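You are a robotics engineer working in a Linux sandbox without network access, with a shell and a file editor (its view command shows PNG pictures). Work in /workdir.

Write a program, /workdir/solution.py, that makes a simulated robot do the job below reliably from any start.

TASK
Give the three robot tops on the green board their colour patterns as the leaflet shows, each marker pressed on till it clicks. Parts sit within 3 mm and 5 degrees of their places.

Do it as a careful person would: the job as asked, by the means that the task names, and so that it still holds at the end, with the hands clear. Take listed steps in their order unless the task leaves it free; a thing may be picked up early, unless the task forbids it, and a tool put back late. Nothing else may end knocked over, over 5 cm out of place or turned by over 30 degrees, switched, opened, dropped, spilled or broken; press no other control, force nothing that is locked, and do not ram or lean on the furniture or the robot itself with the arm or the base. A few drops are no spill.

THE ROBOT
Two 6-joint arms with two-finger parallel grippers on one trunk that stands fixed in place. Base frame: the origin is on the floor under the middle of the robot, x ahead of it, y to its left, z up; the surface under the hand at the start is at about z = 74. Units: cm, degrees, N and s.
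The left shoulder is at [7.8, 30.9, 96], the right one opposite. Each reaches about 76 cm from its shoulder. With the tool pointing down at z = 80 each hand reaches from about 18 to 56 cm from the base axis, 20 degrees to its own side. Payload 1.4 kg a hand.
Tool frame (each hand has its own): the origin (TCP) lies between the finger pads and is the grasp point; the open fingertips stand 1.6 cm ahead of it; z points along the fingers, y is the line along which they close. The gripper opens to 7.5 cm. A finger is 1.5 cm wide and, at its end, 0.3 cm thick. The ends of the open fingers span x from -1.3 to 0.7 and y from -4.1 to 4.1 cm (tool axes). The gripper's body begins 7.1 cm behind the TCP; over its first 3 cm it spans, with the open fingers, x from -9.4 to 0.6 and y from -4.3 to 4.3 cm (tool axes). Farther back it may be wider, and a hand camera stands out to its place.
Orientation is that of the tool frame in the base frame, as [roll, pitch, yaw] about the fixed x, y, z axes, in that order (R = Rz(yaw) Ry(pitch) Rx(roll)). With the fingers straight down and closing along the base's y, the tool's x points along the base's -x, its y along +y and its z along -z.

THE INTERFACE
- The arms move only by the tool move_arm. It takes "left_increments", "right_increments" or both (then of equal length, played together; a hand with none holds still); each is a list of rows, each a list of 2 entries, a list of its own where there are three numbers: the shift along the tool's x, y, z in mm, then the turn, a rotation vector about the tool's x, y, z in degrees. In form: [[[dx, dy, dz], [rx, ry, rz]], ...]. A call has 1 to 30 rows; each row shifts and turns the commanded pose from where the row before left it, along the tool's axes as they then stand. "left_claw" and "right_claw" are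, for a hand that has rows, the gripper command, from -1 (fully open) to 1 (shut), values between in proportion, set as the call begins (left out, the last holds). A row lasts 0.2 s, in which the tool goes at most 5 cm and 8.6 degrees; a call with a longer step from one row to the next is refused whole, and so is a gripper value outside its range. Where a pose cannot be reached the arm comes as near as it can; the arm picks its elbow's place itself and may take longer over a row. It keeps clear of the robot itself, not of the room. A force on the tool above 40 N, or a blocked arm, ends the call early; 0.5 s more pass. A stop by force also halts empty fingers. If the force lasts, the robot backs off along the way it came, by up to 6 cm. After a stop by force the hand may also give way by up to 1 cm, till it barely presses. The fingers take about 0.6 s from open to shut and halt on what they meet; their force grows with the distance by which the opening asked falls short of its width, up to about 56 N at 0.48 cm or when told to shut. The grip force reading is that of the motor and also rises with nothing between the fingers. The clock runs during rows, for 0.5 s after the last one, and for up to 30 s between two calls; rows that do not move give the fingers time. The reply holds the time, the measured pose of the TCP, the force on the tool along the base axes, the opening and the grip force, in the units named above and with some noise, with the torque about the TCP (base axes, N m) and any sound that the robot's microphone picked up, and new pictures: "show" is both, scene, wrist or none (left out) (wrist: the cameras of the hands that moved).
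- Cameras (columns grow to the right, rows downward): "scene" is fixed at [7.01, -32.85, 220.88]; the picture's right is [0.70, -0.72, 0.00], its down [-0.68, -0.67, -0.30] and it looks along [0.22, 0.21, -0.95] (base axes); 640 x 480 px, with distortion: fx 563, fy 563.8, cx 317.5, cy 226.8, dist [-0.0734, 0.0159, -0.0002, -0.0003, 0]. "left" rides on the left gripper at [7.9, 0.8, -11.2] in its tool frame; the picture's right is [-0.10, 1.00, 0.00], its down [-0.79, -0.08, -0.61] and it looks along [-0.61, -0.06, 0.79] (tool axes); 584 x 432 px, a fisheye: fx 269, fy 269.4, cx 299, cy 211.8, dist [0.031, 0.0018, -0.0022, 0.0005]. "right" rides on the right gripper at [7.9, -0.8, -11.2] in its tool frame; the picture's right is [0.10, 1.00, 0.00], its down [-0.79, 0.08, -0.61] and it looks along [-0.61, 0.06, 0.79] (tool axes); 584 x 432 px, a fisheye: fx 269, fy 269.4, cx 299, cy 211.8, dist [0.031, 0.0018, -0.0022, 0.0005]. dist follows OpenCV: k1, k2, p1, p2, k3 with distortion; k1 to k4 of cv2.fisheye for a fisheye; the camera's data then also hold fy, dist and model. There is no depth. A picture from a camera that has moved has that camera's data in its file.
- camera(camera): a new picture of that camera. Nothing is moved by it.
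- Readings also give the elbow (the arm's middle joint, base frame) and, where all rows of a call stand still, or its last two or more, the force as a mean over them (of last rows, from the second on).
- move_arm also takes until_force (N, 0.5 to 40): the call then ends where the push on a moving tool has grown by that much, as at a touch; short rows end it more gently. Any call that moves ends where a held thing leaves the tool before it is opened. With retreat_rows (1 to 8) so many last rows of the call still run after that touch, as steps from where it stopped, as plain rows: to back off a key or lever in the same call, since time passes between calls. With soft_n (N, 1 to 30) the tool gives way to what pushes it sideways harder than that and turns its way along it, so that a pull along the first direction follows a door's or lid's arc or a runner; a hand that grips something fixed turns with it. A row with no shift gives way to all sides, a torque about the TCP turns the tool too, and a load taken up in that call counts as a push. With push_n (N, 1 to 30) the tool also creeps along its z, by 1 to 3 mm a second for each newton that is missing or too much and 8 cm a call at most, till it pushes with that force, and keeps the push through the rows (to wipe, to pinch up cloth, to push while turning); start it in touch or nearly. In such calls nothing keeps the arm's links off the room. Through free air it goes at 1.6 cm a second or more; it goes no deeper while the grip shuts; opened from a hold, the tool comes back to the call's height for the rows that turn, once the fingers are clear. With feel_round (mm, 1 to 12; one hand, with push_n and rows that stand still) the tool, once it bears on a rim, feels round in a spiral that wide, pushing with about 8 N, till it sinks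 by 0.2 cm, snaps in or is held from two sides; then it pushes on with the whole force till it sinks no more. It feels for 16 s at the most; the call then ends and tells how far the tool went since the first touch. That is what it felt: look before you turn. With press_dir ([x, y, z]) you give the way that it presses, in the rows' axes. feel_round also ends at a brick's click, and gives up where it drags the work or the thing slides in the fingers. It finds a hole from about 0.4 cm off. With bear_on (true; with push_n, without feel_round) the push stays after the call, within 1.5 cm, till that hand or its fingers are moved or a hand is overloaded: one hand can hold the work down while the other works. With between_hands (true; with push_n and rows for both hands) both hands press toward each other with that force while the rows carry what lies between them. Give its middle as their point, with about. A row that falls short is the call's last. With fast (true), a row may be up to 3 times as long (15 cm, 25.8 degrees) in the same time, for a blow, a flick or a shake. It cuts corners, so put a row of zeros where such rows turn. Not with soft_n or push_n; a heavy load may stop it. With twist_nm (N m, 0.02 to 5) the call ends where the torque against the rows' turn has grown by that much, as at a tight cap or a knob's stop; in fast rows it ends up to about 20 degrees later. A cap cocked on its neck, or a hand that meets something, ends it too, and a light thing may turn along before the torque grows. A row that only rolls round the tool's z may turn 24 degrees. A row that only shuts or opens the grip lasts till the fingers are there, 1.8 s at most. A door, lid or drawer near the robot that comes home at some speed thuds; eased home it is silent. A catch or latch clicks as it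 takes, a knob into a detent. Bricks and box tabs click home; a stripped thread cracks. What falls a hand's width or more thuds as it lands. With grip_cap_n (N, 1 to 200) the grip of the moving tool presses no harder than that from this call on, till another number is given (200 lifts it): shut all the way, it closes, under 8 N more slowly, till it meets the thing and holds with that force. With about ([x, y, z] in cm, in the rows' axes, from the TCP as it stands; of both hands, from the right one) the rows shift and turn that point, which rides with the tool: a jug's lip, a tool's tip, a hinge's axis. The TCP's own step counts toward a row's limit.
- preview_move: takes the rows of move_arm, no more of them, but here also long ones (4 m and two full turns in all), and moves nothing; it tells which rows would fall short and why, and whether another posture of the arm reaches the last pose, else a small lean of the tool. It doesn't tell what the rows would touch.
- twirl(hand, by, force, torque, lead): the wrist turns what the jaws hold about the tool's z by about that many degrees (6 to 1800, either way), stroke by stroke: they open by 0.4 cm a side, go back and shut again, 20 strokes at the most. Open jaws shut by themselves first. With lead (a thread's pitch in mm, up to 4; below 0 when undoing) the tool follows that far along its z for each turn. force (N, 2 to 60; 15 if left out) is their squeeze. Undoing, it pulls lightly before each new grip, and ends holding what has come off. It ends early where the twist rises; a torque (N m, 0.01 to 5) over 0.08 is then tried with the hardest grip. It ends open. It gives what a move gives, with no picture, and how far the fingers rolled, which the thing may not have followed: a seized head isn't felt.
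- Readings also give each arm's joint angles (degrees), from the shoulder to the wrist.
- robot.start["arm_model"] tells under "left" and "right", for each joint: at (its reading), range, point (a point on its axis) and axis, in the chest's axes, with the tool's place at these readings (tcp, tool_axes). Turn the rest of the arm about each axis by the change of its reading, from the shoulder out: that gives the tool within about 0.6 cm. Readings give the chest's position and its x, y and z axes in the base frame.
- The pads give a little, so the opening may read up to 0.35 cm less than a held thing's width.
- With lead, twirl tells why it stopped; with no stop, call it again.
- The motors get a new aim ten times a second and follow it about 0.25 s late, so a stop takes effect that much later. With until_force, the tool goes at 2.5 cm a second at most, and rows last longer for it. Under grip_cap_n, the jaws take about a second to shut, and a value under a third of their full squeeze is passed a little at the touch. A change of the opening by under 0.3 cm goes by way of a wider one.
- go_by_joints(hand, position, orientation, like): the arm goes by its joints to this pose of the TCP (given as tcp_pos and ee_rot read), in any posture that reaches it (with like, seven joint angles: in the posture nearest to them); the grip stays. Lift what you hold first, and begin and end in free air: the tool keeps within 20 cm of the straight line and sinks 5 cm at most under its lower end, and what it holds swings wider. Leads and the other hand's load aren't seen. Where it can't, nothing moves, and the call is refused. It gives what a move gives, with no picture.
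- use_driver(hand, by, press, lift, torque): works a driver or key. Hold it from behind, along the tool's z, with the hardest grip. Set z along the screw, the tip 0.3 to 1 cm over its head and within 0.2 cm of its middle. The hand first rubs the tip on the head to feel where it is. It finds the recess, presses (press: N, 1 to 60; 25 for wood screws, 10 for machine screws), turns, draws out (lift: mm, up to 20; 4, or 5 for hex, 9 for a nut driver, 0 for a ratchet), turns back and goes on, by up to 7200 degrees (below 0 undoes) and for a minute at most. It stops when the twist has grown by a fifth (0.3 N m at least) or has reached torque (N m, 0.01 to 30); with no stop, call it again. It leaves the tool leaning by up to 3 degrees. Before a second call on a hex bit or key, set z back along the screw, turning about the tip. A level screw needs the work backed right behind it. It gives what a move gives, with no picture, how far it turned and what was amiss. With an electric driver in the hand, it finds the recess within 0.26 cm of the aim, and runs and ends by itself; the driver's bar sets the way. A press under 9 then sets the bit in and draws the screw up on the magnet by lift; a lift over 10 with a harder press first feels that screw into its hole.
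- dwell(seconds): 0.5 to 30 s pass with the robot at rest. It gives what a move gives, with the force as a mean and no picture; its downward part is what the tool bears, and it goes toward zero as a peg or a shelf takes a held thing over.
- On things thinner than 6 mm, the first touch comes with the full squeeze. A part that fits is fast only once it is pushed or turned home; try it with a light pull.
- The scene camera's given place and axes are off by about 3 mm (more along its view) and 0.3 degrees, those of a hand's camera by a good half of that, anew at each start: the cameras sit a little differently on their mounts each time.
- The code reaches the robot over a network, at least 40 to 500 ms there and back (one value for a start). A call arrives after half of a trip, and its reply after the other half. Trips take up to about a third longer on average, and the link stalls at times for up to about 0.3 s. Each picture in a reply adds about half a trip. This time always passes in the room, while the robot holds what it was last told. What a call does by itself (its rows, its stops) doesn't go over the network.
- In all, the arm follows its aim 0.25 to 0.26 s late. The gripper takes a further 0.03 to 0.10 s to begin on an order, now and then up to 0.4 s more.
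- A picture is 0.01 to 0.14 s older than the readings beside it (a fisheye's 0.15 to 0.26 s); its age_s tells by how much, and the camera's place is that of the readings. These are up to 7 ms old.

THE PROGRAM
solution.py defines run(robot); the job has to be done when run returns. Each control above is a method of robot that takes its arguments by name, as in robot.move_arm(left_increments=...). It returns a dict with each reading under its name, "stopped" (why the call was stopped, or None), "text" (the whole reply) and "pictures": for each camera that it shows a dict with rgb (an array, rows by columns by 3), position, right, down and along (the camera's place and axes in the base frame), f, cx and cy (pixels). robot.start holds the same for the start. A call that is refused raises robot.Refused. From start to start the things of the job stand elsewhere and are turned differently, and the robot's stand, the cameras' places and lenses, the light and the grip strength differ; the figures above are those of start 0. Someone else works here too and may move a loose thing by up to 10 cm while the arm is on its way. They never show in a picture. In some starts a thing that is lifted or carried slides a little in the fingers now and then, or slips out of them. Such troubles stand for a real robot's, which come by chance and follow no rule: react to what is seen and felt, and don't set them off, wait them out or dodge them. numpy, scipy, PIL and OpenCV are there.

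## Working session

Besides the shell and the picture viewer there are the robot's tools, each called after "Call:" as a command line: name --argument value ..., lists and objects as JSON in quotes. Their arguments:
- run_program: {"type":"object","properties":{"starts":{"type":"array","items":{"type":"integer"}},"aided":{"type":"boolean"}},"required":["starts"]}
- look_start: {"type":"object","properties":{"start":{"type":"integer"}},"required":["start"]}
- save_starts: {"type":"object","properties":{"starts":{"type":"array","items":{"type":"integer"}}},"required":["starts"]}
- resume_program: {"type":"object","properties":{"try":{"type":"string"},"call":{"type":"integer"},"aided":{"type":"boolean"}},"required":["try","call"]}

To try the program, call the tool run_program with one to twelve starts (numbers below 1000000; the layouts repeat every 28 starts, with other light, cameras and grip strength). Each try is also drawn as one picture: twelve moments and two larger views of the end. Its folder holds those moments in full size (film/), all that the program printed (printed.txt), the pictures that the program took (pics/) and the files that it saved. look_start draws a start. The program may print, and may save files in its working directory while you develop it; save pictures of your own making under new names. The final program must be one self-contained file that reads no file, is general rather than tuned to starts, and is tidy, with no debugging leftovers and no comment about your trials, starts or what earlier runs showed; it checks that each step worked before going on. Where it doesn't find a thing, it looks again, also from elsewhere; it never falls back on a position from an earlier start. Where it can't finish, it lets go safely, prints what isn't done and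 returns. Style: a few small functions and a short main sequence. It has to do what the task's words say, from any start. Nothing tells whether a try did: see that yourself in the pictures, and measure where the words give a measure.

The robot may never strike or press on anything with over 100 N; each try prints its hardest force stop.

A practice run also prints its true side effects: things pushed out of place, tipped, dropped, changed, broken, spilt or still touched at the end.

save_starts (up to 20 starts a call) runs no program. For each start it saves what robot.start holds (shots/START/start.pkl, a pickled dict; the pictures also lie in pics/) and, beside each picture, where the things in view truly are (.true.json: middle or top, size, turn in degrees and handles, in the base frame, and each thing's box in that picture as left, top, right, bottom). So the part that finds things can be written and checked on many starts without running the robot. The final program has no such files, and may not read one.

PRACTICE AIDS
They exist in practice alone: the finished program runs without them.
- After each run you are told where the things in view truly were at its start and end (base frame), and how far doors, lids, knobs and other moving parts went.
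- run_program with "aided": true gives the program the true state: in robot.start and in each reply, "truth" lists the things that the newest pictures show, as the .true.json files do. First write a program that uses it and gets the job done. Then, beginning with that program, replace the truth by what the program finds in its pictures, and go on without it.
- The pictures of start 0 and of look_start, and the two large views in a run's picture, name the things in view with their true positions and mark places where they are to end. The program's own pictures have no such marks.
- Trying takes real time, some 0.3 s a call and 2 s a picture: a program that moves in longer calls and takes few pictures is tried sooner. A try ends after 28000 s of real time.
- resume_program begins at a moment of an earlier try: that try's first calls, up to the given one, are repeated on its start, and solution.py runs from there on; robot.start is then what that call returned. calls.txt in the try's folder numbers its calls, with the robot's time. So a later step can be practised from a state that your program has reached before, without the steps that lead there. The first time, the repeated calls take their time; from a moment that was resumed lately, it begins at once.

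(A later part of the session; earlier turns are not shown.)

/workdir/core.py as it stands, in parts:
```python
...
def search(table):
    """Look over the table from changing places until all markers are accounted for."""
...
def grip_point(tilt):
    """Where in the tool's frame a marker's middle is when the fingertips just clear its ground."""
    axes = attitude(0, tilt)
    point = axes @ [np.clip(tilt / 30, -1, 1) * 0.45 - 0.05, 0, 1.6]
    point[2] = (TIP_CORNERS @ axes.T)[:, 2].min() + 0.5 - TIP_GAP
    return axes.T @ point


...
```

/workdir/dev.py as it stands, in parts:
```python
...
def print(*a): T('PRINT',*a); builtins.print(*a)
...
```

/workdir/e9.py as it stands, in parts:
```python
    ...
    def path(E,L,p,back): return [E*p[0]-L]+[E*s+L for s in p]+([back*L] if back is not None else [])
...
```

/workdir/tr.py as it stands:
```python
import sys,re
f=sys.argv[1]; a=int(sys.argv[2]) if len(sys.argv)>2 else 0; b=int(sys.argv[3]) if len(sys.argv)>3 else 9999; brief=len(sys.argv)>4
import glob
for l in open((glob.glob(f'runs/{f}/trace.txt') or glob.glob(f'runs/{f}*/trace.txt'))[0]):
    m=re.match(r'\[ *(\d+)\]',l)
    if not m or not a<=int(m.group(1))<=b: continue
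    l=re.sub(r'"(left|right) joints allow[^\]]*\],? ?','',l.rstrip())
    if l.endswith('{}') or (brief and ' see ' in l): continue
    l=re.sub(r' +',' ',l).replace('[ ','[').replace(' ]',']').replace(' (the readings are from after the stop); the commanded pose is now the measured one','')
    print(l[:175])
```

Call:
run_program --starts '[58,28,29,42,44,45,47,48,49,52,54,55]' --aided true

```text
start 58: the program ran to its end; ended at 896 s after 329 calls; force stops 0; side effects: none; picture: runs/023_start58/film.png
truly, at the start (base frame, cm): team marker middle [36.6, -9.8, 74.5], turned -5.0 degrees; number marker middle [63.6, 28.4, 74.5], turned 63.0 degrees; number marker middle [31.7, -27.6, 74.5], turned 52.0 degrees; number marker middle [76.6, 25.7, 74.5], turned -175.0 degrees; number marker middle [27.6, -4.5, 74.5], turned 9.0 degrees; team marker middle [29.7, 15.0, 74.5], turned 36.0 degrees; number marker middle [36.4, 50.6, 74.5], turned 166.0 degrees; number marker middle [67.9, -30.5, 74.5], turned -157.0 degrees; number marker middle [33.9, 40.2, 74.5], turned -8.0 degrees; number marker middle [51.9, 38.9, 74.5], turned -121.0 degrees; team marker middle [32.8, 26.4, 74.5], turned -4.0 degrees; number marker middle [48.2, -36.7, 74.5], turned -176.0 degrees; number marker middle [29.4, -11.8, 74.5], turned 115.0 degrees; number marker middle [56.0, 49.9, 74.5], turned -96.0 degrees; number marker middle [40.9, -31.4, 74.5], turned 147.0 degrees
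truly, at the end (base frame, cm): team marker middle [49.8, -12.3, 76.4], turned 4.0 degrees; number marker middle [55.3, 9.5, 76.4], turned 53.0 degrees; number marker middle [55.3, 2.5, 76.4], turned 20.0 degrees; number marker middle [46.3, -6.8, 76.4], turned 123.0 degrees; number marker middle [55.3, -8.8, 76.4], turned -28.0 degrees; team marker middle [49.8, 6.0, 76.4], turned 54.0 degrees; number marker middle [55.3, 27.8, 76.4], turned 130.0 degrees; number marker middle [46.3, 11.5, 76.4], turned -100.0 degrees; number marker middle [46.3, 29.8, 76.4], turned -37.0 degrees; number marker middle [46.3, 18.8, 76.4], turned -127.0 degrees; team marker middle [49.8, 24.3, 76.4], turned -4.0 degrees; number marker middle [46.3, 0.5, 76.4], turned -130.0 degrees; number marker middle [55.3, -15.8, 76.4], turned 94.0 degrees; number marker middle [55.3, 20.8, 76.4], turned -128.0 degrees; number marker middle [46.3, -17.8, 76.4], turned 166.0 degrees
Setback: a yellow marker is not where it was.
{'pick': 18, 'fit': 15, 'press': 20, 'let_go': 17, 'search': 1, 'draw_near': 4, 'set_down': 2} real 1401 pics 94

start 28: the program ran to its end; ended at 842 s after 302 calls; force stops 0; side effects: none; picture: runs/023_start28/film.png
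truly, at the start (base frame, cm): team marker middle [53.2, -42.1, 74.5], turned -161.0 degrees; number marker middle [56.9, 24.0, 74.5], turned -93.0 degrees; number marker middle [37.5, -26.9, 74.5], turned 98.0 degrees; number marker middle [59.7, 32.0, 74.5], turned 24.0 degrees; number marker middle [45.4, -41.8, 74.5], turned -48.0 degrees; team marker middle [35.6, -8.8, 74.5], turned -75.0 degrees; number marker middle [32.1, 5.9, 74.5], turned -42.0 degrees; number marker middle [37.5, -43.5, 74.5], turned 116.0 degrees; number marker middle [62.6, 7.8, 74.5], turned -57.0 degrees; number marker middle [39.2, 33.2, 74.5], turned -177.0 degrees; team marker middle [34.2, 16.6, 74.5], turned 41.0 degrees; number marker middle [36.8, -19.5, 74.5], turned -27.0 degrees; number marker middle [32.1, -57.7, 74.5], turned 1.0 degrees; number marker middle [47.2, 22.2, 74.5], turned -76.0 degrees; number marker middle [66.0, -39.0, 74.5], turned 48.0 degrees
truly, at the end (base frame, cm): team marker middle [49.8, -27.3, 76.4], turned -133.0 degrees; number marker middle [55.3, 5.8, 76.4], turned -112.0 degrees; number marker middle [46.3, -14.5, 76.4], turned 122.0 degrees; number marker middle [46.3, 3.8, 76.4], turned 30.0 degrees; number marker middle [55.3, -30.8, 76.4], turned -31.0 degrees; team marker middle [49.8, -9.0, 76.4], turned -76.0 degrees; number marker middle [55.3, -12.5, 76.4], turned -86.0 degrees; number marker middle [46.3, -21.8, 76.4], turned 132.0 degrees; number marker middle [55.3, -5.5, 76.4], turned -79.0 degrees; number marker middle [55.3, 12.8, 76.4], turned 157.0 degrees; team marker middle [49.8, 9.3, 76.4], turned 41.0 degrees; number marker middle [46.3, -3.5, 76.4], turned 36.0 degrees; number marker middle [46.3, -32.8, 76.4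], turned 55.0 degrees; number marker middle [46.3, 14.8, 76.4], turned -27.0 degrees; number marker middle [55.3, -23.8, 76.4], turned 64.0 degrees
Setback: the marker is not between the fingers.
{'search': 2, 'pick': 17, 'fit': 15, 'press': 20, 'let_go': 16, 'set_down': 1} real 1342 pics 93

start 29: the program ran to its end; ended at 716 s after 260 calls; force stops 0; side effects: none; picture: runs/023_start29/film.png
truly, at the start (base frame, cm): team marker middle [35.4, -17.5, 74.5], turned -159.0 degrees; number marker middle [63.6, 14.7, 74.5], turned -57.0 degrees; number marker middle [38.0, -38.8, 74.5], turned 124.0 degrees; number marker middle [60.8, 36.7, 74.5], turned -75.0 degrees; number marker middle [63.6, -26.9, 74.5], turned 125.0 degrees; team marker middle [26.1, 7.5, 74.5], turned 106.0 degrees; number marker middle [36.9, 1.4, 74.5], turned 14.0 degrees; number marker middle [44.4, -33.0, 74.5], turned 95.0 degrees; number marker middle [36.8, 43.5, 74.5], turned -101.0 degrees; number marker middle [33.9, 13.4, 74.5], turned 44.0 degrees; team marker middle [71.4, 42.7, 74.5], turned 114.0 degrees; number marker middle [37.2, -6.3, 74.5], turned -106.0 degrees; number marker middle [29.7, -41.4, 74.5], turned 0.0 degrees; number marker middle [31.7, 24.4, 74.5], turned 62.0 degrees; number marker middle [34.6, -28.6, 74.5], turned 83.0 degrees
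truly, at the end (base frame, cm): team marker middle [49.8, -17.3, 76.4], turned -167.0 degrees; number marker middle [55.3, 4.5, 76.4], turned -59.0 degrees; number marker middle [46.3, -11.8, 76.4], turned 134.0 degrees; number marker middle [55.3, 22.8, 76.4], turned -90.0 degrees; number marker middle [55.3, -13.8, 76.4], turned 140.0 degrees; team marker middle [49.8, 1.0, 76.4], turned 71.0 degrees; number marker middle [55.3, -2.5, 76.4], turned 17.0 degrees; number marker middle [46.3, -4.5, 76.4], turned 131.0 degrees; number marker middle [55.3, 15.8, 76.4], turned -142.0 degrees; number marker middle [46.3, 13.8, 76.4], turned 83.0 degrees; team marker middle [49.8, 19.3, 76.4], turned 93.0 degrees; number marker middle [46.3, 6.5, 76.4], turned -127.0 degrees; number marker middle [46.3, -22.8, 76.4], turned 46.0 degrees; number marker middle [46.3, 24.8, 76.4], turned 66.0 degrees; number marker middle [55.3, -20.8, 76.4], turned 91.0 degrees
{'pick': 16, 'set_down': 1, 'let_go': 16, 'fit': 15, 'press': 16} real 1146 pics 76

start 42: the program ran to its end; ended at 792 s after 275 calls; force stops 0; side effects: none; picture: runs/023_start42/film.png
truly, at the start (base frame, cm): team marker middle [24.9, -21.8, 74.5], turned -175.0 degrees; number marker middle [73.3, 19.4, 74.5], turned -158.0 degrees; number marker middle [35.8, -50.0, 74.5], turned 32.0 degrees; number marker middle [57.2, -0.7, 74.5], turned 16.0 degrees; number marker middle [37.9, -34.9, 74.5], turned 128.0 degrees; team marker middle [30.5, -2.9, 74.5], turned -136.0 degrees; number marker middle [25.7, 11.8, 74.5], turned -176.0 degrees; number marker middle [57.5, -24.4, 74.5], turned 131.0 degrees; number marker middle [69.5, 26.3, 74.5], turned 9.0 degrees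; number marker middle [40.7, 28.2, 74.5], turned -2.0 degrees; team marker middle [25.5, 28.3, 74.5], turned -109.0 degrees; number marker middle [28.2, -12.0, 74.5], turned -39.0 degrees; number marker middle [29.9, -31.3, 74.5], turned 46.0 degrees; number marker middle [44.8, 36.9, 74.5], turned 8.0 degrees; number marker middle [54.8, -35.9, 74.5], turned -22.0 degrees; leaflet middle [75.1, -9.0, 87.3], turned -96.0 degrees
truly, at the end (base frame, cm): team marker middle [44.8, -22.3, 76.4], turned 136.0 degrees; number marker middle [50.3, -0.5, 76.4], turned -179.0 degrees; number marker middle [41.3, -16.8, 76.4], turned 56.0 degrees; number marker middle [50.3, -7.5, 76.4], turned 24.0 degrees; number marker middle [50.3, -25.8, 76.4], turned -157.0 degrees; team marker middle [44.8, -4.0, 76.4], turned -140.0 degrees; number marker middle [41.3, 8.8, 76.4], turned -104.0 degrees; number marker middle [41.3, -9.5, 76.4], turned 156.0 degrees; number marker middle [41.3, 19.8, 76.4], turned -10.0 degrees; number marker middle [50.3, 17.8, 76.4], turned 25.0 degrees; team marker middle [44.8, 14.3, 76.4], turned -65.0 degrees; number marker middle [41.3, 1.5, 76.4], turned -17.0 degrees; number marker middle [50.3, -18.8, 76.4], turned 64.0 degrees; number marker middle [50.3, 10.8, 76.4], turned -25.0 degrees; number marker middle [41.3, -27.8, 76.4], turned 28.0 degrees
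{'pick': 17, 'fit': 15, 'press': 17, 'let_go': 17, 'set_down': 2} real 1266 pics 83

start 44: the program ran to its end; ended at 611 s after 241 calls; force stops 0; side effects: none; picture: runs/023_start44/film.png
truly, at the start (base frame, cm): team marker middle [30.9, -26.5, 74.5], turned -107.0 degrees; number marker middle [39.5, 29.9, 74.5], turned 178.0 degrees; number marker middle [60.6, -39.9, 74.5], turned 107.0 degrees; number marker middle [51.7, 19.5, 74.5], turned 140.0 degrees; number marker middle [37.1, -47.9, 74.5], turned 132.0 degrees; team marker middle [31.4, -1.1, 74.5], turned 50.0 degrees; number marker middle [28.9, 11.4, 74.5], turned 103.0 degrees; number marker middle [55.3, -49.0, 74.5], turned -84.0 degrees; number marker middle [32.2, 23.9, 74.5], turned 45.0 degrees; number marker middle [26.6, -10.2, 74.5], turned -13.0 degrees; team marker middle [40.3, 20.4, 74.5], turned 147.0 degrees; number marker middle [35.2, -55.8, 74.5], turned 162.0 degrees; number marker middle [28.3, -56.9, 74.5], turned -67.0 degrees; number marker middle [59.2, 3.8, 74.5], turned 61.0 degrees; number marker middle [57.3, -19.1, 74.5], turned -147.0 degrees
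truly, at the end (base frame, cm): team marker middle [44.8, -32.3, 76.4], turned -139.0 degrees; number marker middle [50.3, 0.8, 76.4], turned 145.0 degrees; number marker middle [41.3, -8.5, 76.4], turned 109.0 degrees; number marker middle [50.3, 7.8, 76.4], turned 136.0 degrees; number marker middle [50.3, -35.8, 76.4], turned 155.0 degrees; team marker middle [44.8, -14.0, 76.4], turned 54.0 degrees; number marker middle [41.3, -1.2, 76.4], turned 80.0 degrees; number marker middle [41.3, -19.5, 76.4], turned -26.0 degrees; number marker middle [50.3, -17.5, 76.4], turned -61.0 degrees; team marker middle [44.8, 4.3, 76.4], turned 129.0 degrees; number marker middle [41.3, -26.8, 76.4], turned -172.0 degrees; number marker middle [41.3, -37.8, 76.4], turned -9.0 degrees; number marker middle [50.3, -10.5, 76.4], turned 54.0 degrees; number marker middle [50.3, -28.8, 76.4], turned -147.0 degrees
{'search': 1, 'pick': 15, 'fit': 15, 'press': 15, 'let_go': 15} real 1047 pics 79

start 45: the program ran to its end; ended at 767 s after 261 calls; force stops 0; side effects: none; picture: runs/023_start45/film.png
truly, at the start (base frame, cm): team marker middle [25.4, -39.8, 74.5], turned -106.0 degrees; number marker middle [67.2, 22.0, 74.5], turned 82.0 degrees; number marker middle [50.5, -37.5, 74.5], turned 124.0 degrees; number marker middle [57.3, 26.2, 74.5], turned -59.0 degrees; number marker middle [58.4, -33.5, 74.5], turned -13.0 degrees; team marker middle [27.7, -5.8, 74.5], turned 75.0 degrees; number marker middle [25.9, 8.3, 74.5], turned 152.0 degrees; number marker middle [48.8, -48.0, 74.5], turned -87.0 degrees; number marker middle [46.3, 31.3, 74.5], turned -175.0 degrees; number marker middle [29.9, 16.9, 74.5], turned 42.0 degrees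; team marker middle [35.2, 31.9, 74.5], turned -79.0 degrees; number marker middle [31.3, -18.6, 74.5], turned -36.0 degrees; number marker middle [26.0, -28.1, 74.5], turned 156.0 degrees; number marker middle [26.9, 42.8, 74.5], turned 14.0 degrees; number marker middle [43.1, -39.3, 74.5], turned -112.0 degrees; leaflet middle [71.9, -5.5, 87.3], turned -85.0 degrees
truly, at the end (base frame, cm): team marker middle [44.8, -22.3, 76.4], turned -17.0 degrees; number marker middle [50.3, -0.5, 76.4], turned 84.0 degrees; number marker middle [41.3, -9.5, 76.4], turned 163.0 degrees; number marker middle [50.3, 17.8, 76.4], turned -70.0 degrees; number marker middle [50.3, -25.8, 76.4], turned 37.0 degrees; team marker middle [44.8, -4.0, 76.4], turned 51.0 degrees; number marker middle [50.3, -7.5, 76.4], turned 98.0 degrees; number marker middle [41.3, -16.8, 76.4], turned -75.0 degrees; number marker middle [41.3, 8.8, 76.4], turned 27.0 degrees; team marker middle [44.8, 14.3, 76.4], turned -106.0 degrees; number marker middle [41.3, 1.5, 76.4], turned 11.0 degrees; number marker middle [50.3, -18.8, 76.4], turned 114.0 degrees; number marker middle [50.3, 10.8, 76.4], turned -72.0 degrees; number marker middle [41.3, -27.8, 76.4], turned -85.0 degrees
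{'pick': 16, 'fit': 15, 'press': 15, 'let_go': 16, 'set_down': 1} real 1195 pics 80

start 47: the program ran to its end; ended at 699 s after 276 calls; force stops 0; side effects: none; picture: runs/023_start47/film.png
truly, at the start (base frame, cm): team marker middle [30.7, -27.3, 74.5], turned -179.0 degrees; number marker middle [28.5, -1.7, 74.5], turned 99.0 degrees; number marker middle [42.2, -44.4, 74.5], turned 81.0 degrees; number marker middle [60.4, 18.9, 74.5], turned -157.0 degrees; number marker middle [58.5, -29.2, 74.5], turned -69.0 degrees; team marker middle [31.2, -10.9, 74.5], turned -174.0 degrees; number marker middle [47.2, 21.8, 74.5], turned -95.0 degrees; number marker middle [51.5, -48.2, 74.5], turned -126.0 degrees; number marker middle [59.2, -1.7, 74.5], turned -172.0 degrees; number marker middle [32.2, 7.4, 74.5], turned -95.0 degrees; team marker middle [32.6, 27.5, 74.5], turned -21.0 degrees; number marker middle [28.0, -45.9, 74.5], turned -84.0 degrees; number marker middle [24.1, -26.3, 74.5], turned -75.0 degrees; number marker middle [35.3, 16.4, 74.5], turned 97.0 degrees; number marker middle [56.5, -36.9, 74.5], turned 84.0 degrees; leaflet middle [75.7, -13.3, 87.3], turned -91.0 degrees
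truly, at the end (base frame, cm): team marker middle [44.8, -32.3, 76.4], turned 162.0 degrees; number marker middle [50.3, -10.5, 76.4], turned 72.0 degrees; number marker middle [41.3, -8.5, 76.4], turned 154.0 degrees; number marker middle [41.3, -1.2, 76.4], turned 144.0 degrees; number marker middle [50.3, -35.8, 76.4], turned -77.0 degrees; team marker middle [44.8, -14.0, 76.4], turned -168.0 degrees; number marker middle [50.3, 7.8, 76.4], turned -84.0 degrees; number marker middle [41.3, -26.8, 76.4], turned -110.0 degrees; number marker middle [41.3, 9.8, 76.4], turned -171.0 degrees; number marker middle [50.3, -17.5, 76.4], turned -95.0 degrees; team marker middle [44.8, 4.3, 76.4], turned -48.0 degrees; number marker middle [41.3, -19.5, 76.4], turned -22.0 degrees; number marker middle [50.3, -28.8, 76.4], turned -143.0 degrees; number marker middle [50.3, 0.8, 76.4], turned 109.0 degrees; number marker middle [41.3, -37.8, 76.4], turned 89.0 degrees
Setback: a green marker lies elsewhere than planned.
{'pick': 16, 'fit': 15, 'press': 22, 'let_go': 15} real 1173 pics 82

start 48: the program ran to its end; ended at 639 s after 255 calls; force stops 0; side effects: none; picture: runs/023_start48/film.png
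truly, at the start (base frame, cm): team marker middle [30.5, -23.0, 74.5], turned 122.0 degrees; number marker middle [48.3, 43.6, 74.5], turned -146.0 degrees; number marker middle [55.1, -41.9, 74.5], turned 119.0 degrees; number marker middle [41.0, 31.0, 74.5], turned -175.0 degrees; number marker middle [27.6, -44.5, 74.5], turned -98.0 degrees; team marker middle [31.6, 1.7, 74.5], turned 68.0 degrees; number marker middle [30.4, 17.5, 74.5], turned 90.0 degrees; number marker middle [49.7, -32.8, 74.5], turned -160.0 degrees; number marker middle [32.2, 27.2, 74.5], turned -26.0 degrees; number marker middle [24.7, 37.1, 74.5], turned 86.0 degrees; team marker middle [57.9, 38.7, 74.5], turned 28.0 degrees; number marker middle [30.6, -7.6, 74.5], turned 121.0 degrees; number marker middle [25.7, -33.6, 74.5], turned 106.0 degrees; number marker middle [24.9, 9.3, 74.5], turned -17.0 degrees; number marker middle [36.5, -31.0, 74.5], turned -104.0 degrees; leaflet middle [74.5, -5.6, 87.3], turned -87.0 degrees
truly, at the end (base frame, cm): team marker middle [44.8, -17.3, 76.4], turned 105.0 degrees; number marker middle [50.3, 15.8, 76.4], turned 179.0 degrees; number marker middle [41.3, -11.8, 76.4], turned 161.0 degrees; number marker middle [41.3, 13.8, 76.4], turned 108.0 degrees; number marker middle [41.3, -22.8, 76.4], turned -31.0 degrees; team marker middle [44.8, 1.0, 76.4], turned 49.0 degrees; number marker middle [50.3, -2.5, 76.4], turned 91.0 degrees; number marker middle [41.3, -4.5, 76.4], turned -121.0 degrees; number marker middle [41.3, 24.8, 76.4], turned -49.0 degrees; number marker middle [50.3, 22.8, 76.4], turned 6.0 degrees; team marker middle [44.8, 19.3, 76.4], turned -6.0 degrees; number marker middle [41.3, 6.5, 76.4], turned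 125.0 degrees; number marker middle [50.3, -20.8, 76.4], turned 178.0 degrees; number marker middle [50.3, 4.5, 76.4], turned 30.0 degrees; number marker middle [50.3, -13.8, 76.4], turned -42.0 degrees
Setback: a blue marker lies elsewhere than planned.
{'pick': 16, 'fit': 15, 'press': 17, 'let_go': 15} real 1063 pics 74

start 49: the program ran to its end; ended at 613 s after 247 calls; force stops 0; side effects: none; picture: runs/023_start49/film.png
truly, at the start (base frame, cm): team marker middle [28.6, -21.6, 74.5], turned 123.0 degrees; number marker middle [44.8, 27.9, 74.5], turned 132.0 degrees; number marker middle [27.7, -41.8, 74.5], turned 79.0 degrees; number marker middle [60.1, 40.7, 74.5], turned -175.0 degrees; number marker middle [57.1, -16.8, 74.5], turned 172.0 degrees; team marker middle [30.7, -13.1, 74.5], turned -106.0 degrees; number marker middle [28.1, 14.1, 74.5], turned 91.0 degrees; number marker middle [50.3, -34.0, 74.5], turned -136.0 degrees; number marker middle [24.7, 20.5, 74.5], turned 74.0 degrees; number marker middle [25.3, -3.2, 74.5], turned -69.0 degrees; team marker middle [32.6, 28.1, 74.5], turned -2.0 degrees; number marker middle [23.0, -12.9, 74.5], turned 65.0 degrees; number marker middle [26.5, -31.6, 74.5], turned 145.0 degrees; number marker middle [29.5, 3.8, 74.5], turned 87.0 degrees; number marker middle [48.0, -45.1, 74.5], turned -13.0 degrees
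truly, at the end (base frame, cm): team marker middle [44.8, -22.3, 76.4], turned 105.0 degrees; number marker middle [50.3, 10.8, 76.4], turned 162.0 degrees; number marker middle [41.3, -16.8, 76.4], turned 108.0 degrees; number marker middle [50.3, 17.8, 76.4], turned 158.0 degrees; number marker middle [50.3, -18.8, 76.4], turned -177.0 degrees; team marker middle [44.8, -4.0, 76.4], turned -107.0 degrees; number marker middle [41.3, 8.8, 76.4], turned 155.0 degrees; number marker middle [41.3, -9.5, 76.4], turned -22.0 degrees; number marker middle [41.3, 19.8, 76.4], turned 126.0 degrees; number marker middle [50.3, -7.5, 76.4], turned -126.0 degrees; team marker middle [44.8, 14.3, 76.4], turned -20.0 degrees; number marker middle [41.3, 1.5, 76.4], turned 102.0 degrees; number marker middle [50.3, -25.8, 76.4], turned -165.0 degrees; number marker middle [50.3, -0.5, 76.4], turned 66.0 degrees; number marker middle [41.3, -27.8, 76.4], turned 21.0 degrees
{'pick': 15, 'fit': 15, 'press': 15, 'let_go': 15} real 1026 pics 76

start 52: the program ran to its end; ended at 596 s after 241 calls; force stops 0; side effects: none; picture: runs/023_start52/film.png
truly, at the start (base frame, cm): team marker middle [33.5, -30.5, 74.5], turned -173.0 degrees; number marker middle [66.9, 29.8, 74.5], turned 69.0 degrees; number marker middle [33.2, -39.3, 74.5], turned 167.0 degrees; number marker middle [39.9, 34.7, 74.5], turned -43.0 degrees; number marker middle [33.4, -53.1, 74.5], turned -95.0 degrees; team marker middle [33.0, -13.4, 74.5], turned 88.0 degrees; number marker middle [32.4, 6.7, 74.5], turned 41.0 degrees; number marker middle [37.1, -22.5, 74.5], turned -154.0 degrees; number marker middle [58.6, 19.3, 74.5], turned 87.0 degrees; number marker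 middle [34.5, -0.4, 74.5], turned 31.0 degrees; team marker middle [40.6, 17.6, 74.5], turned -174.0 degrees; number marker middle [63.4, -22.9, 74.5], turned -168.0 degrees; number marker middle [29.7, -20.9, 74.5], turned -137.0 degrees; number marker middle [31.9, 13.6, 74.5], turned 100.0 degrees; number marker middle [57.8, -48.1, 74.5], turned -106.0 degrees
truly, at the end (base frame, cm): team marker middle [49.8, -32.3, 76.4], turned -175.0 degrees; number marker middle [55.3, 0.8, 76.4], turned 38.0 degrees; number marker middle [46.3, -26.8, 76.4], turned -179.0 degrees; number marker middle [55.3, 7.8, 76.4], turned -65.0 degrees; number marker middle [46.3, -37.8, 76.4], turned -44.0 degrees; team marker middle [49.8, -14.0, 76.4], turned 76.0 degrees; number marker middle [46.3, -1.2, 76.4], turned 22.0 degrees; number marker middle [46.3, -8.5, 76.4], turned -170.0 degrees; number marker middle [46.3, 9.8, 76.4], turned 72.0 degrees; number marker middle [55.3, -17.5, 76.4], turned -2.0 degrees; team marker middle [49.8, 4.3, 76.4], turned -156.0 degrees; number marker middle [46.3, -19.5, 76.4], turned -160.0 degrees; number marker middle [55.3, -28.8, 76.4], turned -178.0 degrees; number marker middle [55.3, -10.5, 76.4], turned 61.0 degrees; number marker middle [55.3, -35.8, 76.4], turned -93.0 degrees
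{'pick': 15, 'fit': 15, 'press': 16, 'let_go': 15} real 1005 pics 74

start 54: the program ran to its end; ended at 690 s after 259 calls; force stops 0; side effects: none; picture: runs/023_start54/film.png
truly, at the start (base frame, cm): team marker middle [29.4, -19.3, 74.5], turned -88.0 degrees; number marker middle [48.8, 42.2, 74.5], turned -103.0 degrees; number marker middle [30.8, -35.3, 74.5], turned 77.0 degrees; number marker middle [64.8, 23.3, 74.5], turned -91.0 degrees; number marker middle [52.7, -44.1, 74.5], turned -58.0 degrees; team marker middle [36.0, 17.3, 74.5], turned -46.0 degrees; number marker middle [31.0, 10.0, 74.5], turned -89.0 degrees; number marker middle [38.4, -46.8, 74.5], turned 86.0 degrees; number marker middle [36.0, 37.4, 74.5], turned -39.0 degrees; number marker middle [37.5, -7.4, 74.5], turned 175.0 degrees; team marker middle [33.6, 3.1, 74.5], turned -99.0 degrees; number marker middle [30.2, -7.6, 74.5], turned -98.0 degrees; number marker middle [37.1, -21.7, 74.5], turned -22.0 degrees; number marker middle [31.4, 28.1, 74.5], turned -129.0 degrees; number marker middle [34.3, -28.8, 74.5], turned -161.0 degrees
truly, at the end (base frame, cm): team marker middle [49.8, -22.3, 76.4], turned -122.0 degrees; number marker middle [55.3, 10.8, 76.4], turned -140.0 degrees; number marker middle [46.3, -9.5, 76.4], turned 125.0 degrees; number marker middle [55.3, 17.8, 76.4], turned -98.0 degrees; number marker middle [46.3, -27.8, 76.4], turned -28.0 degrees; team marker middle [49.8, -4.0, 76.4], turned -60.0 degrees; number marker middle [46.3, 8.8, 76.4], turned -48.0 degrees; number marker middle [46.3, -16.8, 76.4], turned 102.0 degrees; number marker middle [46.3, 19.8, 76.4], turned -66.0 degrees; number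 marker middle [55.3, -7.5, 76.4], turned -177.0 degrees; team marker middle [49.8, 14.3, 76.4], turned -75.0 degrees; number marker middle [46.3, 1.5, 76.4], turned -76.0 degrees; number marker middle [55.3, -18.8, 76.4], turned -14.0 degrees; number marker middle [55.3, -0.5, 76.4], turned -96.0 degrees; number marker middle [55.3, -25.8, 76.4], turned -159.0 degrees
{'pick': 15, 'fit': 15, 'press': 19, 'let_go': 15} real 1142 pics 74

start 55: the program ran to its end; ended at 676 s after 271 calls; force stops 0; side effects: none; picture: runs/023_start55/film.png
truly, at the start (base frame, cm): team marker middle [31.9, -46.9, 74.5], turned -83.0 degrees; number marker middle [30.9, 0.1, 74.5], turned 73.0 degrees; number marker middle [65.5, -23.4, 74.5], turned -83.0 degrees; number marker middle [56.0, 31.8, 74.5], turned 102.0 degrees; number marker middle [37.0, -31.4, 74.5], turned -143.0 degrees; team marker middle [36.7, -23.8, 74.5], turned -97.0 degrees; number marker middle [28.2, -6.5, 74.5], turned 168.0 degrees; number marker middle [48.8, -37.5, 74.5], turned 51.0 degrees; number marker middle [43.3, 34.5, 74.5], turned -165.0 degrees; number marker middle [31.6, 10.4, 74.5], turned 70.0 degrees; team marker middle [56.0, 39.5, 74.5], turned -177.0 degrees; number marker middle [35.6, -12.3, 74.5], turned 85.0 degrees; number marker middle [29.2, -30.2, 74.5], turned -44.0 degrees; number marker middle [31.6, 41.1, 74.5], turned -12.0 degrees; number marker middle [71.3, -35.9, 74.5], turned 78.0 degrees
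truly, at the end (base frame, cm): team marker middle [49.8, -22.3, 76.4], turned -39.0 degrees; number marker middle [55.3, -0.5, 76.4], turned 53.0 degrees; number marker middle [46.3, -9.5, 76.4], turned -62.0 degrees; number marker middle [55.3, 17.8, 76.4], turned 86.0 degrees; number marker middle [55.3, -25.8, 76.4], turned -136.0 degrees; team marker middle [49.8, -4.0, 76.4], turned -78.0 degrees; number marker middle [55.3, -7.5, 76.4], turned 116.0 degrees; number marker middle [46.3, -16.8, 76.4], turned 49.0 degrees; number marker middle [46.3, 19.8, 76.4], turned 174.0 degrees; number marker middle [46.3, 8.8, 76.4], turned 120.0 degrees; team marker middle [49.8, 14.3, 76.4], turned 152.0 degrees; number marker middle [46.3, 1.5, 76.4], turned 94.0 degrees; number marker middle [55.3, -18.8, 76.4], turned 10.0 degrees; number marker middle [55.3, 10.8, 76.4], turned -59.0 degrees; number marker middle [46.3, -27.8, 76.4], turned 87.0 degrees
{'pick': 16, 'fit': 15, 'press': 18, 'let_go': 16, 'set_down': 1} real 1143 pics 82
```

```bash
cd /workdir && ls runs/023_start58 && for s in 58 28 29 42 44 45 47 48 49 52 54 55; do echo $s snaps $(grep -c "snap" runs/023_start$s/trace.txt) other: $(grep '!!' runs/023_start$s/trace.txt | grep -v snap | cut -c1-150); done; grep -n "draw_near\|PRINT\|^\[...\] pick\|search\|set_down" runs/023_start58/trace.txt | cut -c1-150
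```

```text
calls.txt
film
film.png
log.pkl
pics
printed.txt
solution.py
trace.txt
58 snaps 15 other:
28 snaps 15 other:
29 snaps 15 other:
42 snaps 15 other:
44 snaps 15 other:
45 snaps 15 other:
47 snaps 15 other:
48 snaps 15 other:
49 snaps 15 other:
52 snaps 15 other:
54 snaps 15 other:
55 snaps 15 other:
2:[  7] pick left blue [33.56 26.38 74.44] tilt 12 t=11.1
24:[ 25] pick left green [37.22 50.41 74.48] tilt 12 t=65.9
41:[ 39] pick left pink [56.74 49.74 74.49] tilt 20 t=100.6
58:[ 53] pick left pink [34.56 40.09 74.5 ] tilt 12 t=134.9
77:[ 69] pick left green [52.51 38.65 74.49] tilt 12 t=173.3
94:[ 83] pick left yellow [30.2  14.91 74.48] tilt 12 t=205.4
97:[ 85] PRINT Setback: a yellow marker is not where it was.
98:[ 85] search {'green': 0, 'pink': 0, 'blue': 0, 'yellow': 1}
100:[ 88] pick left yellow [32.79  5.62 74.46] tilt 12 t=214.9
122:[106] pick left pink [64.13 28.11 74.48] tilt 30 t=268.2
146:[126] draw_near green [77.13 25.25 74.49]
153:[134] draw_near green [77.04 25.46 74.39]
160:[143] pick right green [ 31.86 -27.75  74.51] tilt 30 t=224.0
181:[161] pick right green [ 67.96 -30.97  74.49] tilt 35 t=418.4
190:[169] set_down 
196:[176] pick left green [35.65 -2.21 74.5 ] tilt 5 t=373.5
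215:[193] pick right green [ 48.34 -36.98  74.51] tilt 12 t=474.8
240:[214] pick right blue [37.   -9.88 74.5 ] tilt 12 t=572.6
263:[233] pick right pink [27.95 -4.59 74.49] tilt 20 t=618.7
282:[249] pick right pink [ 29.76 -11.88  74.5 ] tilt 12 t=658.1
301:[265] draw_near green [76.91 25.46 74.41]
308:[274] draw_near green [76.7  25.46 74.46]
315:[282] pick left green [69.41 25.73 74.52] tilt 44 t=754.4
322:[288] set_down 
328:[295] pick right green [35.35 10.29 74.5 ] tilt 12 t=703.4
348:[312] pick right pink [ 40.99 -31.61  74.46] tilt 12 t=851.4
```

```bash
cd /workdir && grep -n "draw_near\|PRINT\|^\[...\] pick\|search\|set_down" runs/023_start28/trace.txt | cut -c1-150
```

```text
2:[  6] search {'green': 0, 'pink': 1, 'blue': 0, 'yellow': 0}
7:[ 11] pick left blue [34.54 17.57 74.49] tilt 12 t=14.4
28:[ 29] pick left green [39.63 33.99 74.48] tilt 20 t=87.6
52:[ 49] pick left pink [57.31 24.58 74.49] tilt 25 t=140.4
71:[ 65] pick left pink [47.52 23.03 74.46] tilt 12 t=181.6
89:[ 80] pick left green [60.28 32.58 74.49] tilt 20 t=222.7
107:[ 96] pick right yellow [35.63 -7.87 74.46] tilt 12 t=41.2
126:[113] pick left pink [62.89  8.2  74.47] tilt 35 t=269.2
134:[120] set_down 
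140:[127] pick right pink [35.34 -0.16 74.49] tilt 20 t=316.2
174:[156] pick right green [32.2   6.84 74.5 ] tilt 12 t=448.9
195:[174] pick right green [ 36.66 -18.54  74.47] tilt 12 t=497.2
213:[189] pick right green [ 37.18 -25.95  74.5 ] tilt 12 t=537.4
232:[205] pick right blue [ 52.64 -41.45  74.5 ] tilt 12 t=580.7
252:[222] pick right pink [ 65.69 -38.72  74.41] tilt 30 t=625.5
274:[241] pick right pink [ 44.8  -41.05  74.5 ] tilt 12 t=675.5
281:[247] PRINT Setback: the marker is not between the fingers.
282:[247] search {'green': 0, 'pink': 1, 'blue': 0, 'yellow': 0}
284:[248] pick right pink [ 49.18 -45.46  74.44] tilt 12 t=697.5
302:[263] pick right green [ 36.99 -42.55  74.48] tilt 12 t=736.6
324:[281] pick right pink [ 31.41 -56.75  74.48] tilt 12 t=783.6
```

View /workdir/runs/023_start44/film.png

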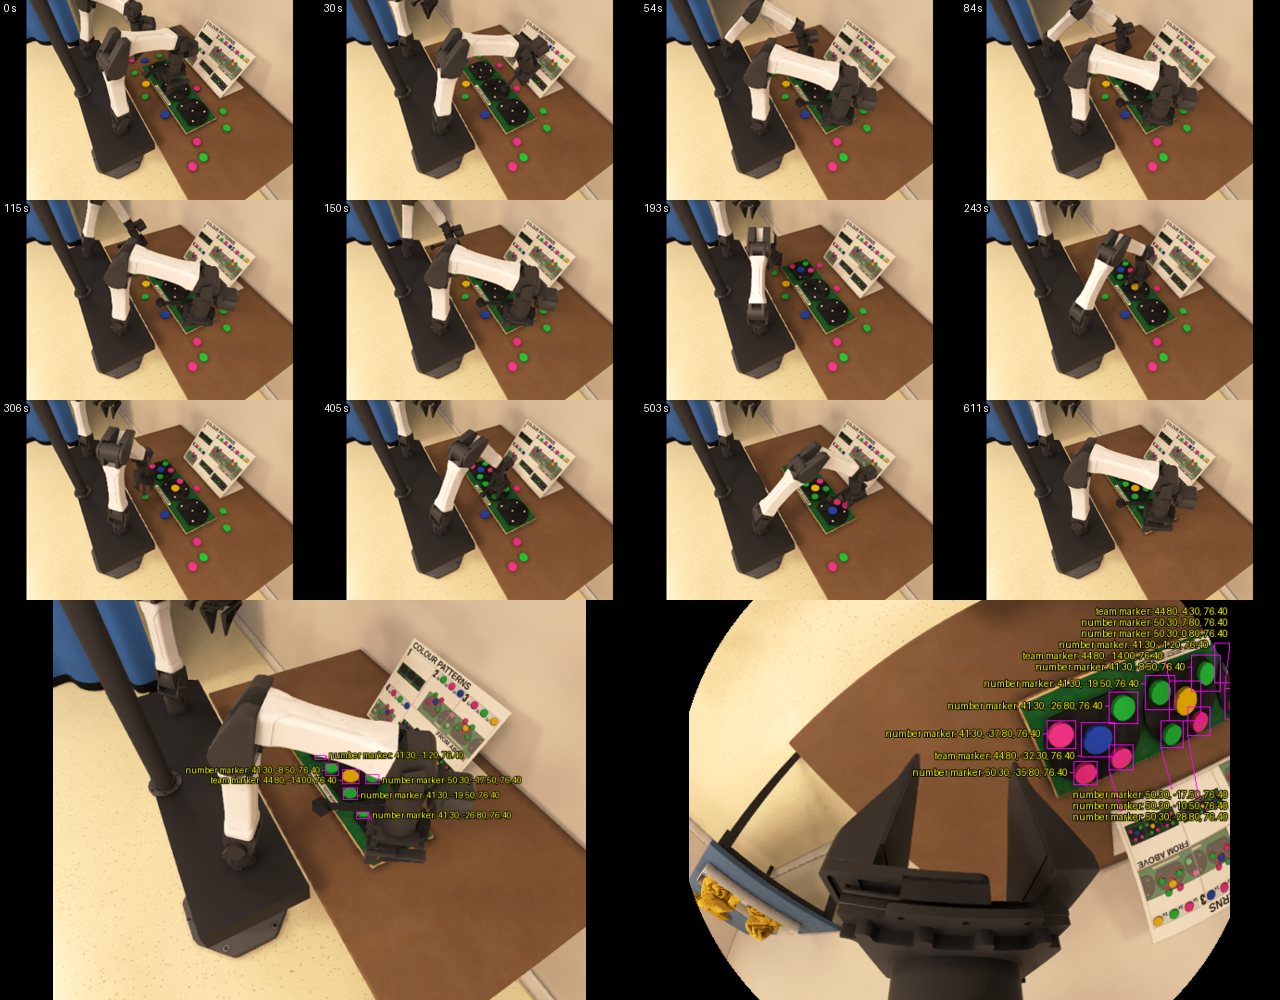

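```bash
cd /workdir && python tr.py 023_start58 126 143; python tr.py 023_start58 265 289; echo; python tr.py 023_start28 241 250
```

```text
[126] see l fix 12 shown 3 jump 0.29 w 5.36
[126] draw_near green [77.13 25.25 74.49]
[128] appr free z 81.49 miss [0.4 -0.13 0.74] F [-2.18, -0.16, 1.71]
[128] see l fix 1 shown 1 jump 0.16 w 0.01 m [77.23 25.42 74.43] e 0.52 off [-10.12 0.27 7.56] F [-2.18, -0.16, 1.71] true [76.6, 25.7, 74.5] 0
[130] appr free z 77.43 miss [-0.34 -0.06 -0.74] F [-8.87, -0.32, 3.24]
[130] see l fix 1 shown 1 jump 0.15 w 0.01 m [77.04 25.46 74.39] e 0.25 off [-0.06 -0.62 2.37] F [-8.87, -0.32, 3.24] true [76.6, 25.7, 74.5] 0
[131] appr TOUCH z 74.59 miss [0.36 -0. 0.89] F [0.63, -0.16, 1.53]
[134] see l fix 1 shown 1 jump 0.29 w 0.01 m [77.04 25.46 74.39] e 0.25 off [-10.39 0.55 6.21] F [-8.57, 1.12, -0.94] true [76.3, 25.7, 74.5] 0
[134] draw_near green [77.04 25.46 74.39]
[136] appr free z 81.39 miss [0.21 0.04 -0.02] F [-11.31, 0.47, 0.03]
[136] see l fix 1 shown 1 jump 0.12 w 0.01 m [77.04 25.46 74.39] e 0.25 off [-10.18 0.61 6.72] F [-11.31, 0.47, 0.03] true [76.3, 25.7, 74.5] 0
[138] appr free z 77.39 miss [-0.3 -0.04 -0.6] F [-9.94, -0.29, 3.23]
[138] see l fix 1 shown 1 jump 0.28 w 0.01 m [76.91 25.46 74.41] e 0.25 off [0.02 -0.61 2.52] F [-9.94, -0.29, 3.23] true [76.3, 25.7, 74.5] 0
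[139] appr TOUCH z 74.61 miss [0.49 0.06 1.25] F [1.02, 0.2, 2.32]
[142] see l fix 1 shown 1 jump 0.31 w 0.01 m [76.91 25.46 74.41] e 0.25 off [-10.11 0.82 6.44] F [-9.54, 0.99, -0.17] true [76.0, 25.7, 74.5] 0
[143] pick right green [31.86 -27.75 74.51] tilt 30 t=224.0
[265] see r fix 10 shown 1 jump 0.22 w 5.44
[265] draw_near green [76.91 25.46 74.41]
[268] appr free z 81.41 miss [0.02 0.05 -0.17] F [-8.24, 0.24, 0.7]
[268] see l fix 2 shown 1 jump 0.52 w 0.0 m [76.91 25.46 74.41] e 0.25 off [-10.76 0.44 6.56] F [-8.24, 0.24, 0.7] true [76.0, 25.7, 74.5] 0
[270] appr free z 77.41 miss [-0.31 0.1 -0.41] F [-9.9, -0.63, 3.31]
[270] see l fix 1 shown 1 jump 0.52 w 0.0 m [76.7 25.46 74.46] e 0.24 off [0.41 -0.44 2.56] F [-9.9, -0.63, 3.31] true [76.0, 25.7, 74.5] 0
[271] appr TOUCH z 74.66 miss [0.57 0.05 1.17] F [0.98, -0.28, 2.05]
[274] see l fix 2 shown 1 jump 0.51 w 0.0 m [76.7 25.46 74.46] e 0.24 off [-10.71 0.54 6.09] F [-9.7, 0.88, 0.15] true [75.7, 25.7, 74.5] 0
[274] draw_near green [76.7 25.46 74.46]
[276] appr free z 81.46 miss [0.15 -0.08 0.09] F [-10.44, 0.46, -0.05]
[276] see l fix 1 shown 1 jump 0.20 w 0.0 m [76.7 25.46 74.46] e 0.24 off [-10.16 0.39 6.78] F [-10.44, 0.46, -0.05] true [75.7, 25.7, 74.5] 0
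[278] appr free z 77.46 miss [-0.21 0.1 -0.08] F [-8.74, -0.52, 3.18]
[278] see l fix 1 shown 1 jump 0.39 w 0.0 m [76.56 25.48 74.48] e 0.25 off [0.27 -0.51 2.96] F [-8.74, -0.52, 3.18] true [75.7, 25.7, 74.5] 0
[279] appr TOUCH z 74.68 miss [0.47 -0.07 1.08] F [0.65, -0.3, 2.01]
[282] see l fix 1 shown 1 jump 0.67 w 0.0 m [69.41 25.73 74.52] e 0.33 off [-3.21 0.09 6.38] F [-8.51, 1.1, 0.04] true [68.9, 26.1, 74.5] 0
[282] pick left green [69.41 25.73 74.52] tilt 44 t=754.4
[284] appr free z 77.52 miss [-0.14 -0.01 -0.06] F [-9.57, -0.52, 1.47]
[284] see l fix 2 shown 1 jump 0.39 w 5.78 m [69.4 25.97 74.54] e 0.24 off [-0.52 -0.3 2.94] F [-9.57, -0.52, 1.47] true [68.9, 26.1, 74.5] 0
[285] appr free z 76.14 miss [0.06 -0.03 0.04] F [-10.56, -0.61, 2.1]
[286] appr TOUCH z 73.74 miss [0.28 0.08 0.41] F [-11.31, -0.15, 3.12]
[286] ground -0.09
[287] appr free z 74.45 miss [0.13 0.05 0.08] F [-9.38, -0.54, 1.27]
[288] set_down

[241] see r fix 9 shown 1 jump 0.46 w 5.35
[241] pick right pink [44.8 -41.05 74.5] tilt 12 t=675.5
[243] appr free z 77.50 miss [0.17 0. 0.15] F [-4.94, 1.28, 0.54]
[243] see r fix 8 shown 2 jump 0.45 w 5.77 m [44.83 -41.04 74.49] e 0.13 off [0.14 0.34 3.45] F [-4.94, 1.28, 0.54] true [45.4, -41.8, 74.5] 0
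[244] appr free z 76.09 miss [-0.01 -0.02 0.17] F [-5.1, 1.34, 1.06]
[245] appr TOUCH z 73.69 miss [-0.33 0.11 0.38] F [-6.84, 2.28, 4.82]
[245] ground -0.11
[246] appr free z 74.38 miss [-0.15 0.02 0.06] F [-5.15, 1.34, 1.6]
[247] PRINT Setback: the marker is not between the fingers.
[247] search {'green': 0, 'pink': 1, 'blue': 0, 'yellow': 0}
[248] see r fix 11 shown 2 jump 0.75 w 0.59
[248] pick right pink [49.18 -45.46 74.44] tilt 12 t=697.5
[250] appr free z 77.44 miss [-0.13 -0.05 -0.] F [-6.05, 1.95, 0.67]
[250] see r fix 5 shown 1 jump 0.76 w 5.77 m [49.19 -45.51 74.52] e 0.15 off [-0.77 0.1 3.33] F [-6.05, 1.95, 0.67] true [49.8, -46.1, 74.5] 0
```

```bash
cd /workdir && cat picmap.py; python tr.py 022_start30 0 60 | grep -A12 draw_near | head -40
```

```text
import pickle,glob,json,numpy as np,cv2,sys
def load(run):
    d=(glob.glob(f'runs/{run}') or glob.glob(f'runs/{run}*'))[0]; L=pickle.load(open(d+'/log.pkl','rb')); M={}
    for cam in('left','right'):
        fs=sorted(glob.glob(f'{d}/pics/*_{cam}.png'),key=lambda f:int(f.split('/')[-1].split('_')[0])); idx=[i for i,(_,_,r) in enumerate(L) if cam in r['pictures']]
        assert len(fs)==len(idx),(len(fs),len(idx))
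        for i,f in zip(idx,fs): M[i]=(cam,f)
    return L,M
def data(L,M,i):
    cam,f=M[i]; return dict(L[i][2]['pictures'][cam],rgb=cv2.imread(f)[...,::-1])
if __name__=='__main__':
    from sheet import sheet
    L,M=load(sys.argv[1]); I=[int(a) for a in sys.argv[4:]]
    sheet([M[i][1] for i in I],'tmp/s.png',int(sys.argv[2]),float(sys.argv[3]),[f'{i}{M[i][0][0]}' for i in I])
[6] draw_near green [77.1 25.55 74.47]
[9] appr free z 81.47 miss [-0.08 0.07 -0.13] F [-10.88, -0.14, 0.16]
[9] see l fix 2 shown 2 jump 0.24 w 0.02 m [77.28 25.61 74.46] e 0.47 off [-10.82 0.67 6.66] F [-10.88, -0.14, 0.16] true [76.6, 25.7, 74.5] 0
[11] appr free z 77.46 miss [-0.11 -0.03 -0.29] F [-9.97, -0.34, 3.11]
[11] see l fix 2 shown 2 jump 0.12 w 0.02 m [77.35 25.63 74.53] e 0.23 off [-0.26 -0.56 2.57] F [-9.97, -0.34, 3.11] true [76.6, 25.7, 74.5] 0
[12] appr TOUCH z 74.73 miss [0.6 -0.04 1.38] F [0.99, -0.52, 1.85]
[12] see l fix 2 shown 2 jump 0.36 w 0.02 m [77.45 25.64 74.48] e 0.22 off [1.46 -2.19 1.89] F [0.99, -0.52, 1.85] true [76.6, 25.7, 74.5] 0
[13] see l fix 0 shown 0 jump 0.00 w 0.02 m [77.45 25.64 74.48] e 0.22 UNSEEN off [-6.59 -1.96 0.73] F [6.25, -0.71, -2.06] true [71.2, 25.7, 74.5] 0
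[15] see l fix 1 shown 2 jump 0.48 w 0.02 m [71.78 25.49 74.51] e 0.39 off [-5.49 0.91 6.66] F [-9.75, 0.9, -0.16] true [71.2, 25.7, 74.5] 0
[15] PRINT drawn [77.1 25.55 74.47] [71.78 25.49 74.51] (47, False)
[15] draw_near green [68.23 -30.68 74.48]
[18] appr free z 81.48 miss [-0.42 -0.03 -0.32] F [-6.18, -0.33, 0.29]
[18] see r fix 3 shown 1 jump 0.28 w 0.0 m [68.33 -30.83 74.52] e 0.42 off [-10.8 0.1 6.62] F [-6.18, -0.33, 0.29] true [67.9, -30.5, 74.5] 0
[20] appr free z 77.52 miss [0.1 -0.04 -0.03] F [-5.56, 0.17, 2.77]
[20] see r fix 1 shown 1 jump 0.21 w 0.0 m [68.29 -30.77 74.53] e 0.24 off [0.3 0.19 2.88] F [-5.56, 0.17, 2.77] true [67.9, -30.5, 74.5] 0
[21] appr TOUCH z 74.73 miss [0.14 -0.05 0.29] F [-6.22, 0.18, 3.35]
[21] see r fix 1 shown 1 jump 0.15 w 0.0 m [68.29 -30.76 74.54] e 0.21 off [2.95 1.75 0.36] F [-6.22, 0.18, 3.35] true [67.9, -30.5, 74.5] 0
[22] see r fix 0 shown 0 jump 0.00 w 0.0 m [68.29 -30.76 74.54] e 0.21 UNSEEN off [-4.55 1.78 0.42] F [4.01, -0.05, -1.27] true [60.8, -30.3, 74.5] 0
[24] see r fix 2 shown 1 jump 0.31 w 0.0 m [60.88 -30.48 74.52] e 0.29 off [-3.33 -0.25 6.49] F [-0.35, -0.24, -2.67] true [60.6, -30.3, 74.5] 0
[24] PRINT drawn [68.23 -30.68 74.48] [60.88 -30.48 74.52] (20, False)
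```

```bash
cd /workdir && cat > an45.py <<'E'
import re,glob,sys,numpy as np
sys.path.insert(0,'.')
from core import grip_point
for d in sorted(sum([glob.glob(f'runs/{p}_*') for p in sys.argv[1:]],[])):
    out=[];tilt=None;first=False;prev=None
    for l in open(d+'/trace.txt'):
        m=re.search(r'pick (\w+) (\w+) .* tilt (-?\d+)',l)
        if m: tilt=int(m.group(3)); first=True; continue
        m=re.search(r'\[ *(\d+)\].*held \[([^\]]*)\] t (-?[\d.]+)',l)
        if m:
            c=np.array(m.group(2).split(),float); t=float(m.group(3))
            if first:
                dd=c-grip_point(tilt); 
                if np.linalg.norm(dd)>0.55 or abs(t-tilt)>4: out.append(f'{m.group(1)}:first d{dd.round(1)} dt{t-tilt:.0f}')
            elif np.linalg.norm(c-prev[0])>0.3 or abs(t-prev[1])>4: out.append(f'{m.group(1)}:later d{(c-prev[0]).round(1)} dt{t-prev[1]:.0f}')
            first=False; prev=c,t
    print(d[5:],'; '.join(out))
E
python an45.py 019 020 023
```

```text
019_start13 39:later d[ 0.   0.  -0.1] dt-12; 51:later d[ 0.  0. -0.] dt-10; 167:later d[ 0.2 -0.2 -0.4] dt0; 179:later d[ 0.1 -0.   0. ] dt-10; 193:later d[-0.1  0.   0.1] dt15; 221:later d[ 0.1 -0.   0.1] dt-8; 287:later d[ 0.2 -0.  -0.3] dt0
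019_start18 87:later d[ 0.2 -0.1 -0.2] dt6; 120:first d[-0.  -0.1  0.2] dt-5; 229:later d[ 0.1 -0.2 -0.1] dt-10
019_start7 13:first d[ 0.1 -0.   0. ] dt-10; 15:later d[0. 0. 0.] dt5; 186:later d[ 0.  -0.  -0.1] dt6
019_start8 41:first d[ 0.2 -0.2  0.5] dt-0; 72:later d[ 0.2  0.  -0.3] dt0; 152:first d[ 0.  -0.   0.1] dt-5; 154:later d[-0.  0. -0.] dt7; 214:later d[ 0. -0. -0.] dt-9
020_start30 
020_start31 
020_start32 37:later d[ 0.1  0.  -0.3] dt0
020_start33 
020_start34 
020_start37 
020_start38 62:later d[ 0.2  0.  -0.2] dt0; 108:first d[-1.5  0.1  0.9] dt13; 110:later d[ 1.6  0.1 -0.9] dt3
020_start39 
020_start40 78:first d[-0.3 -0.   0.5] dt-0
020_start43 
020_start50 
020_start53 59:later d[ 0.2  0.  -0.3] dt0
023_start28 
023_start29 
023_start42 
023_start44 
023_start45 
023_start47 93:later d[ 0.1  0.  -0.3] dt0
023_start48 
023_start49 
023_start52 
023_start54 
023_start55 
023_start58 
```

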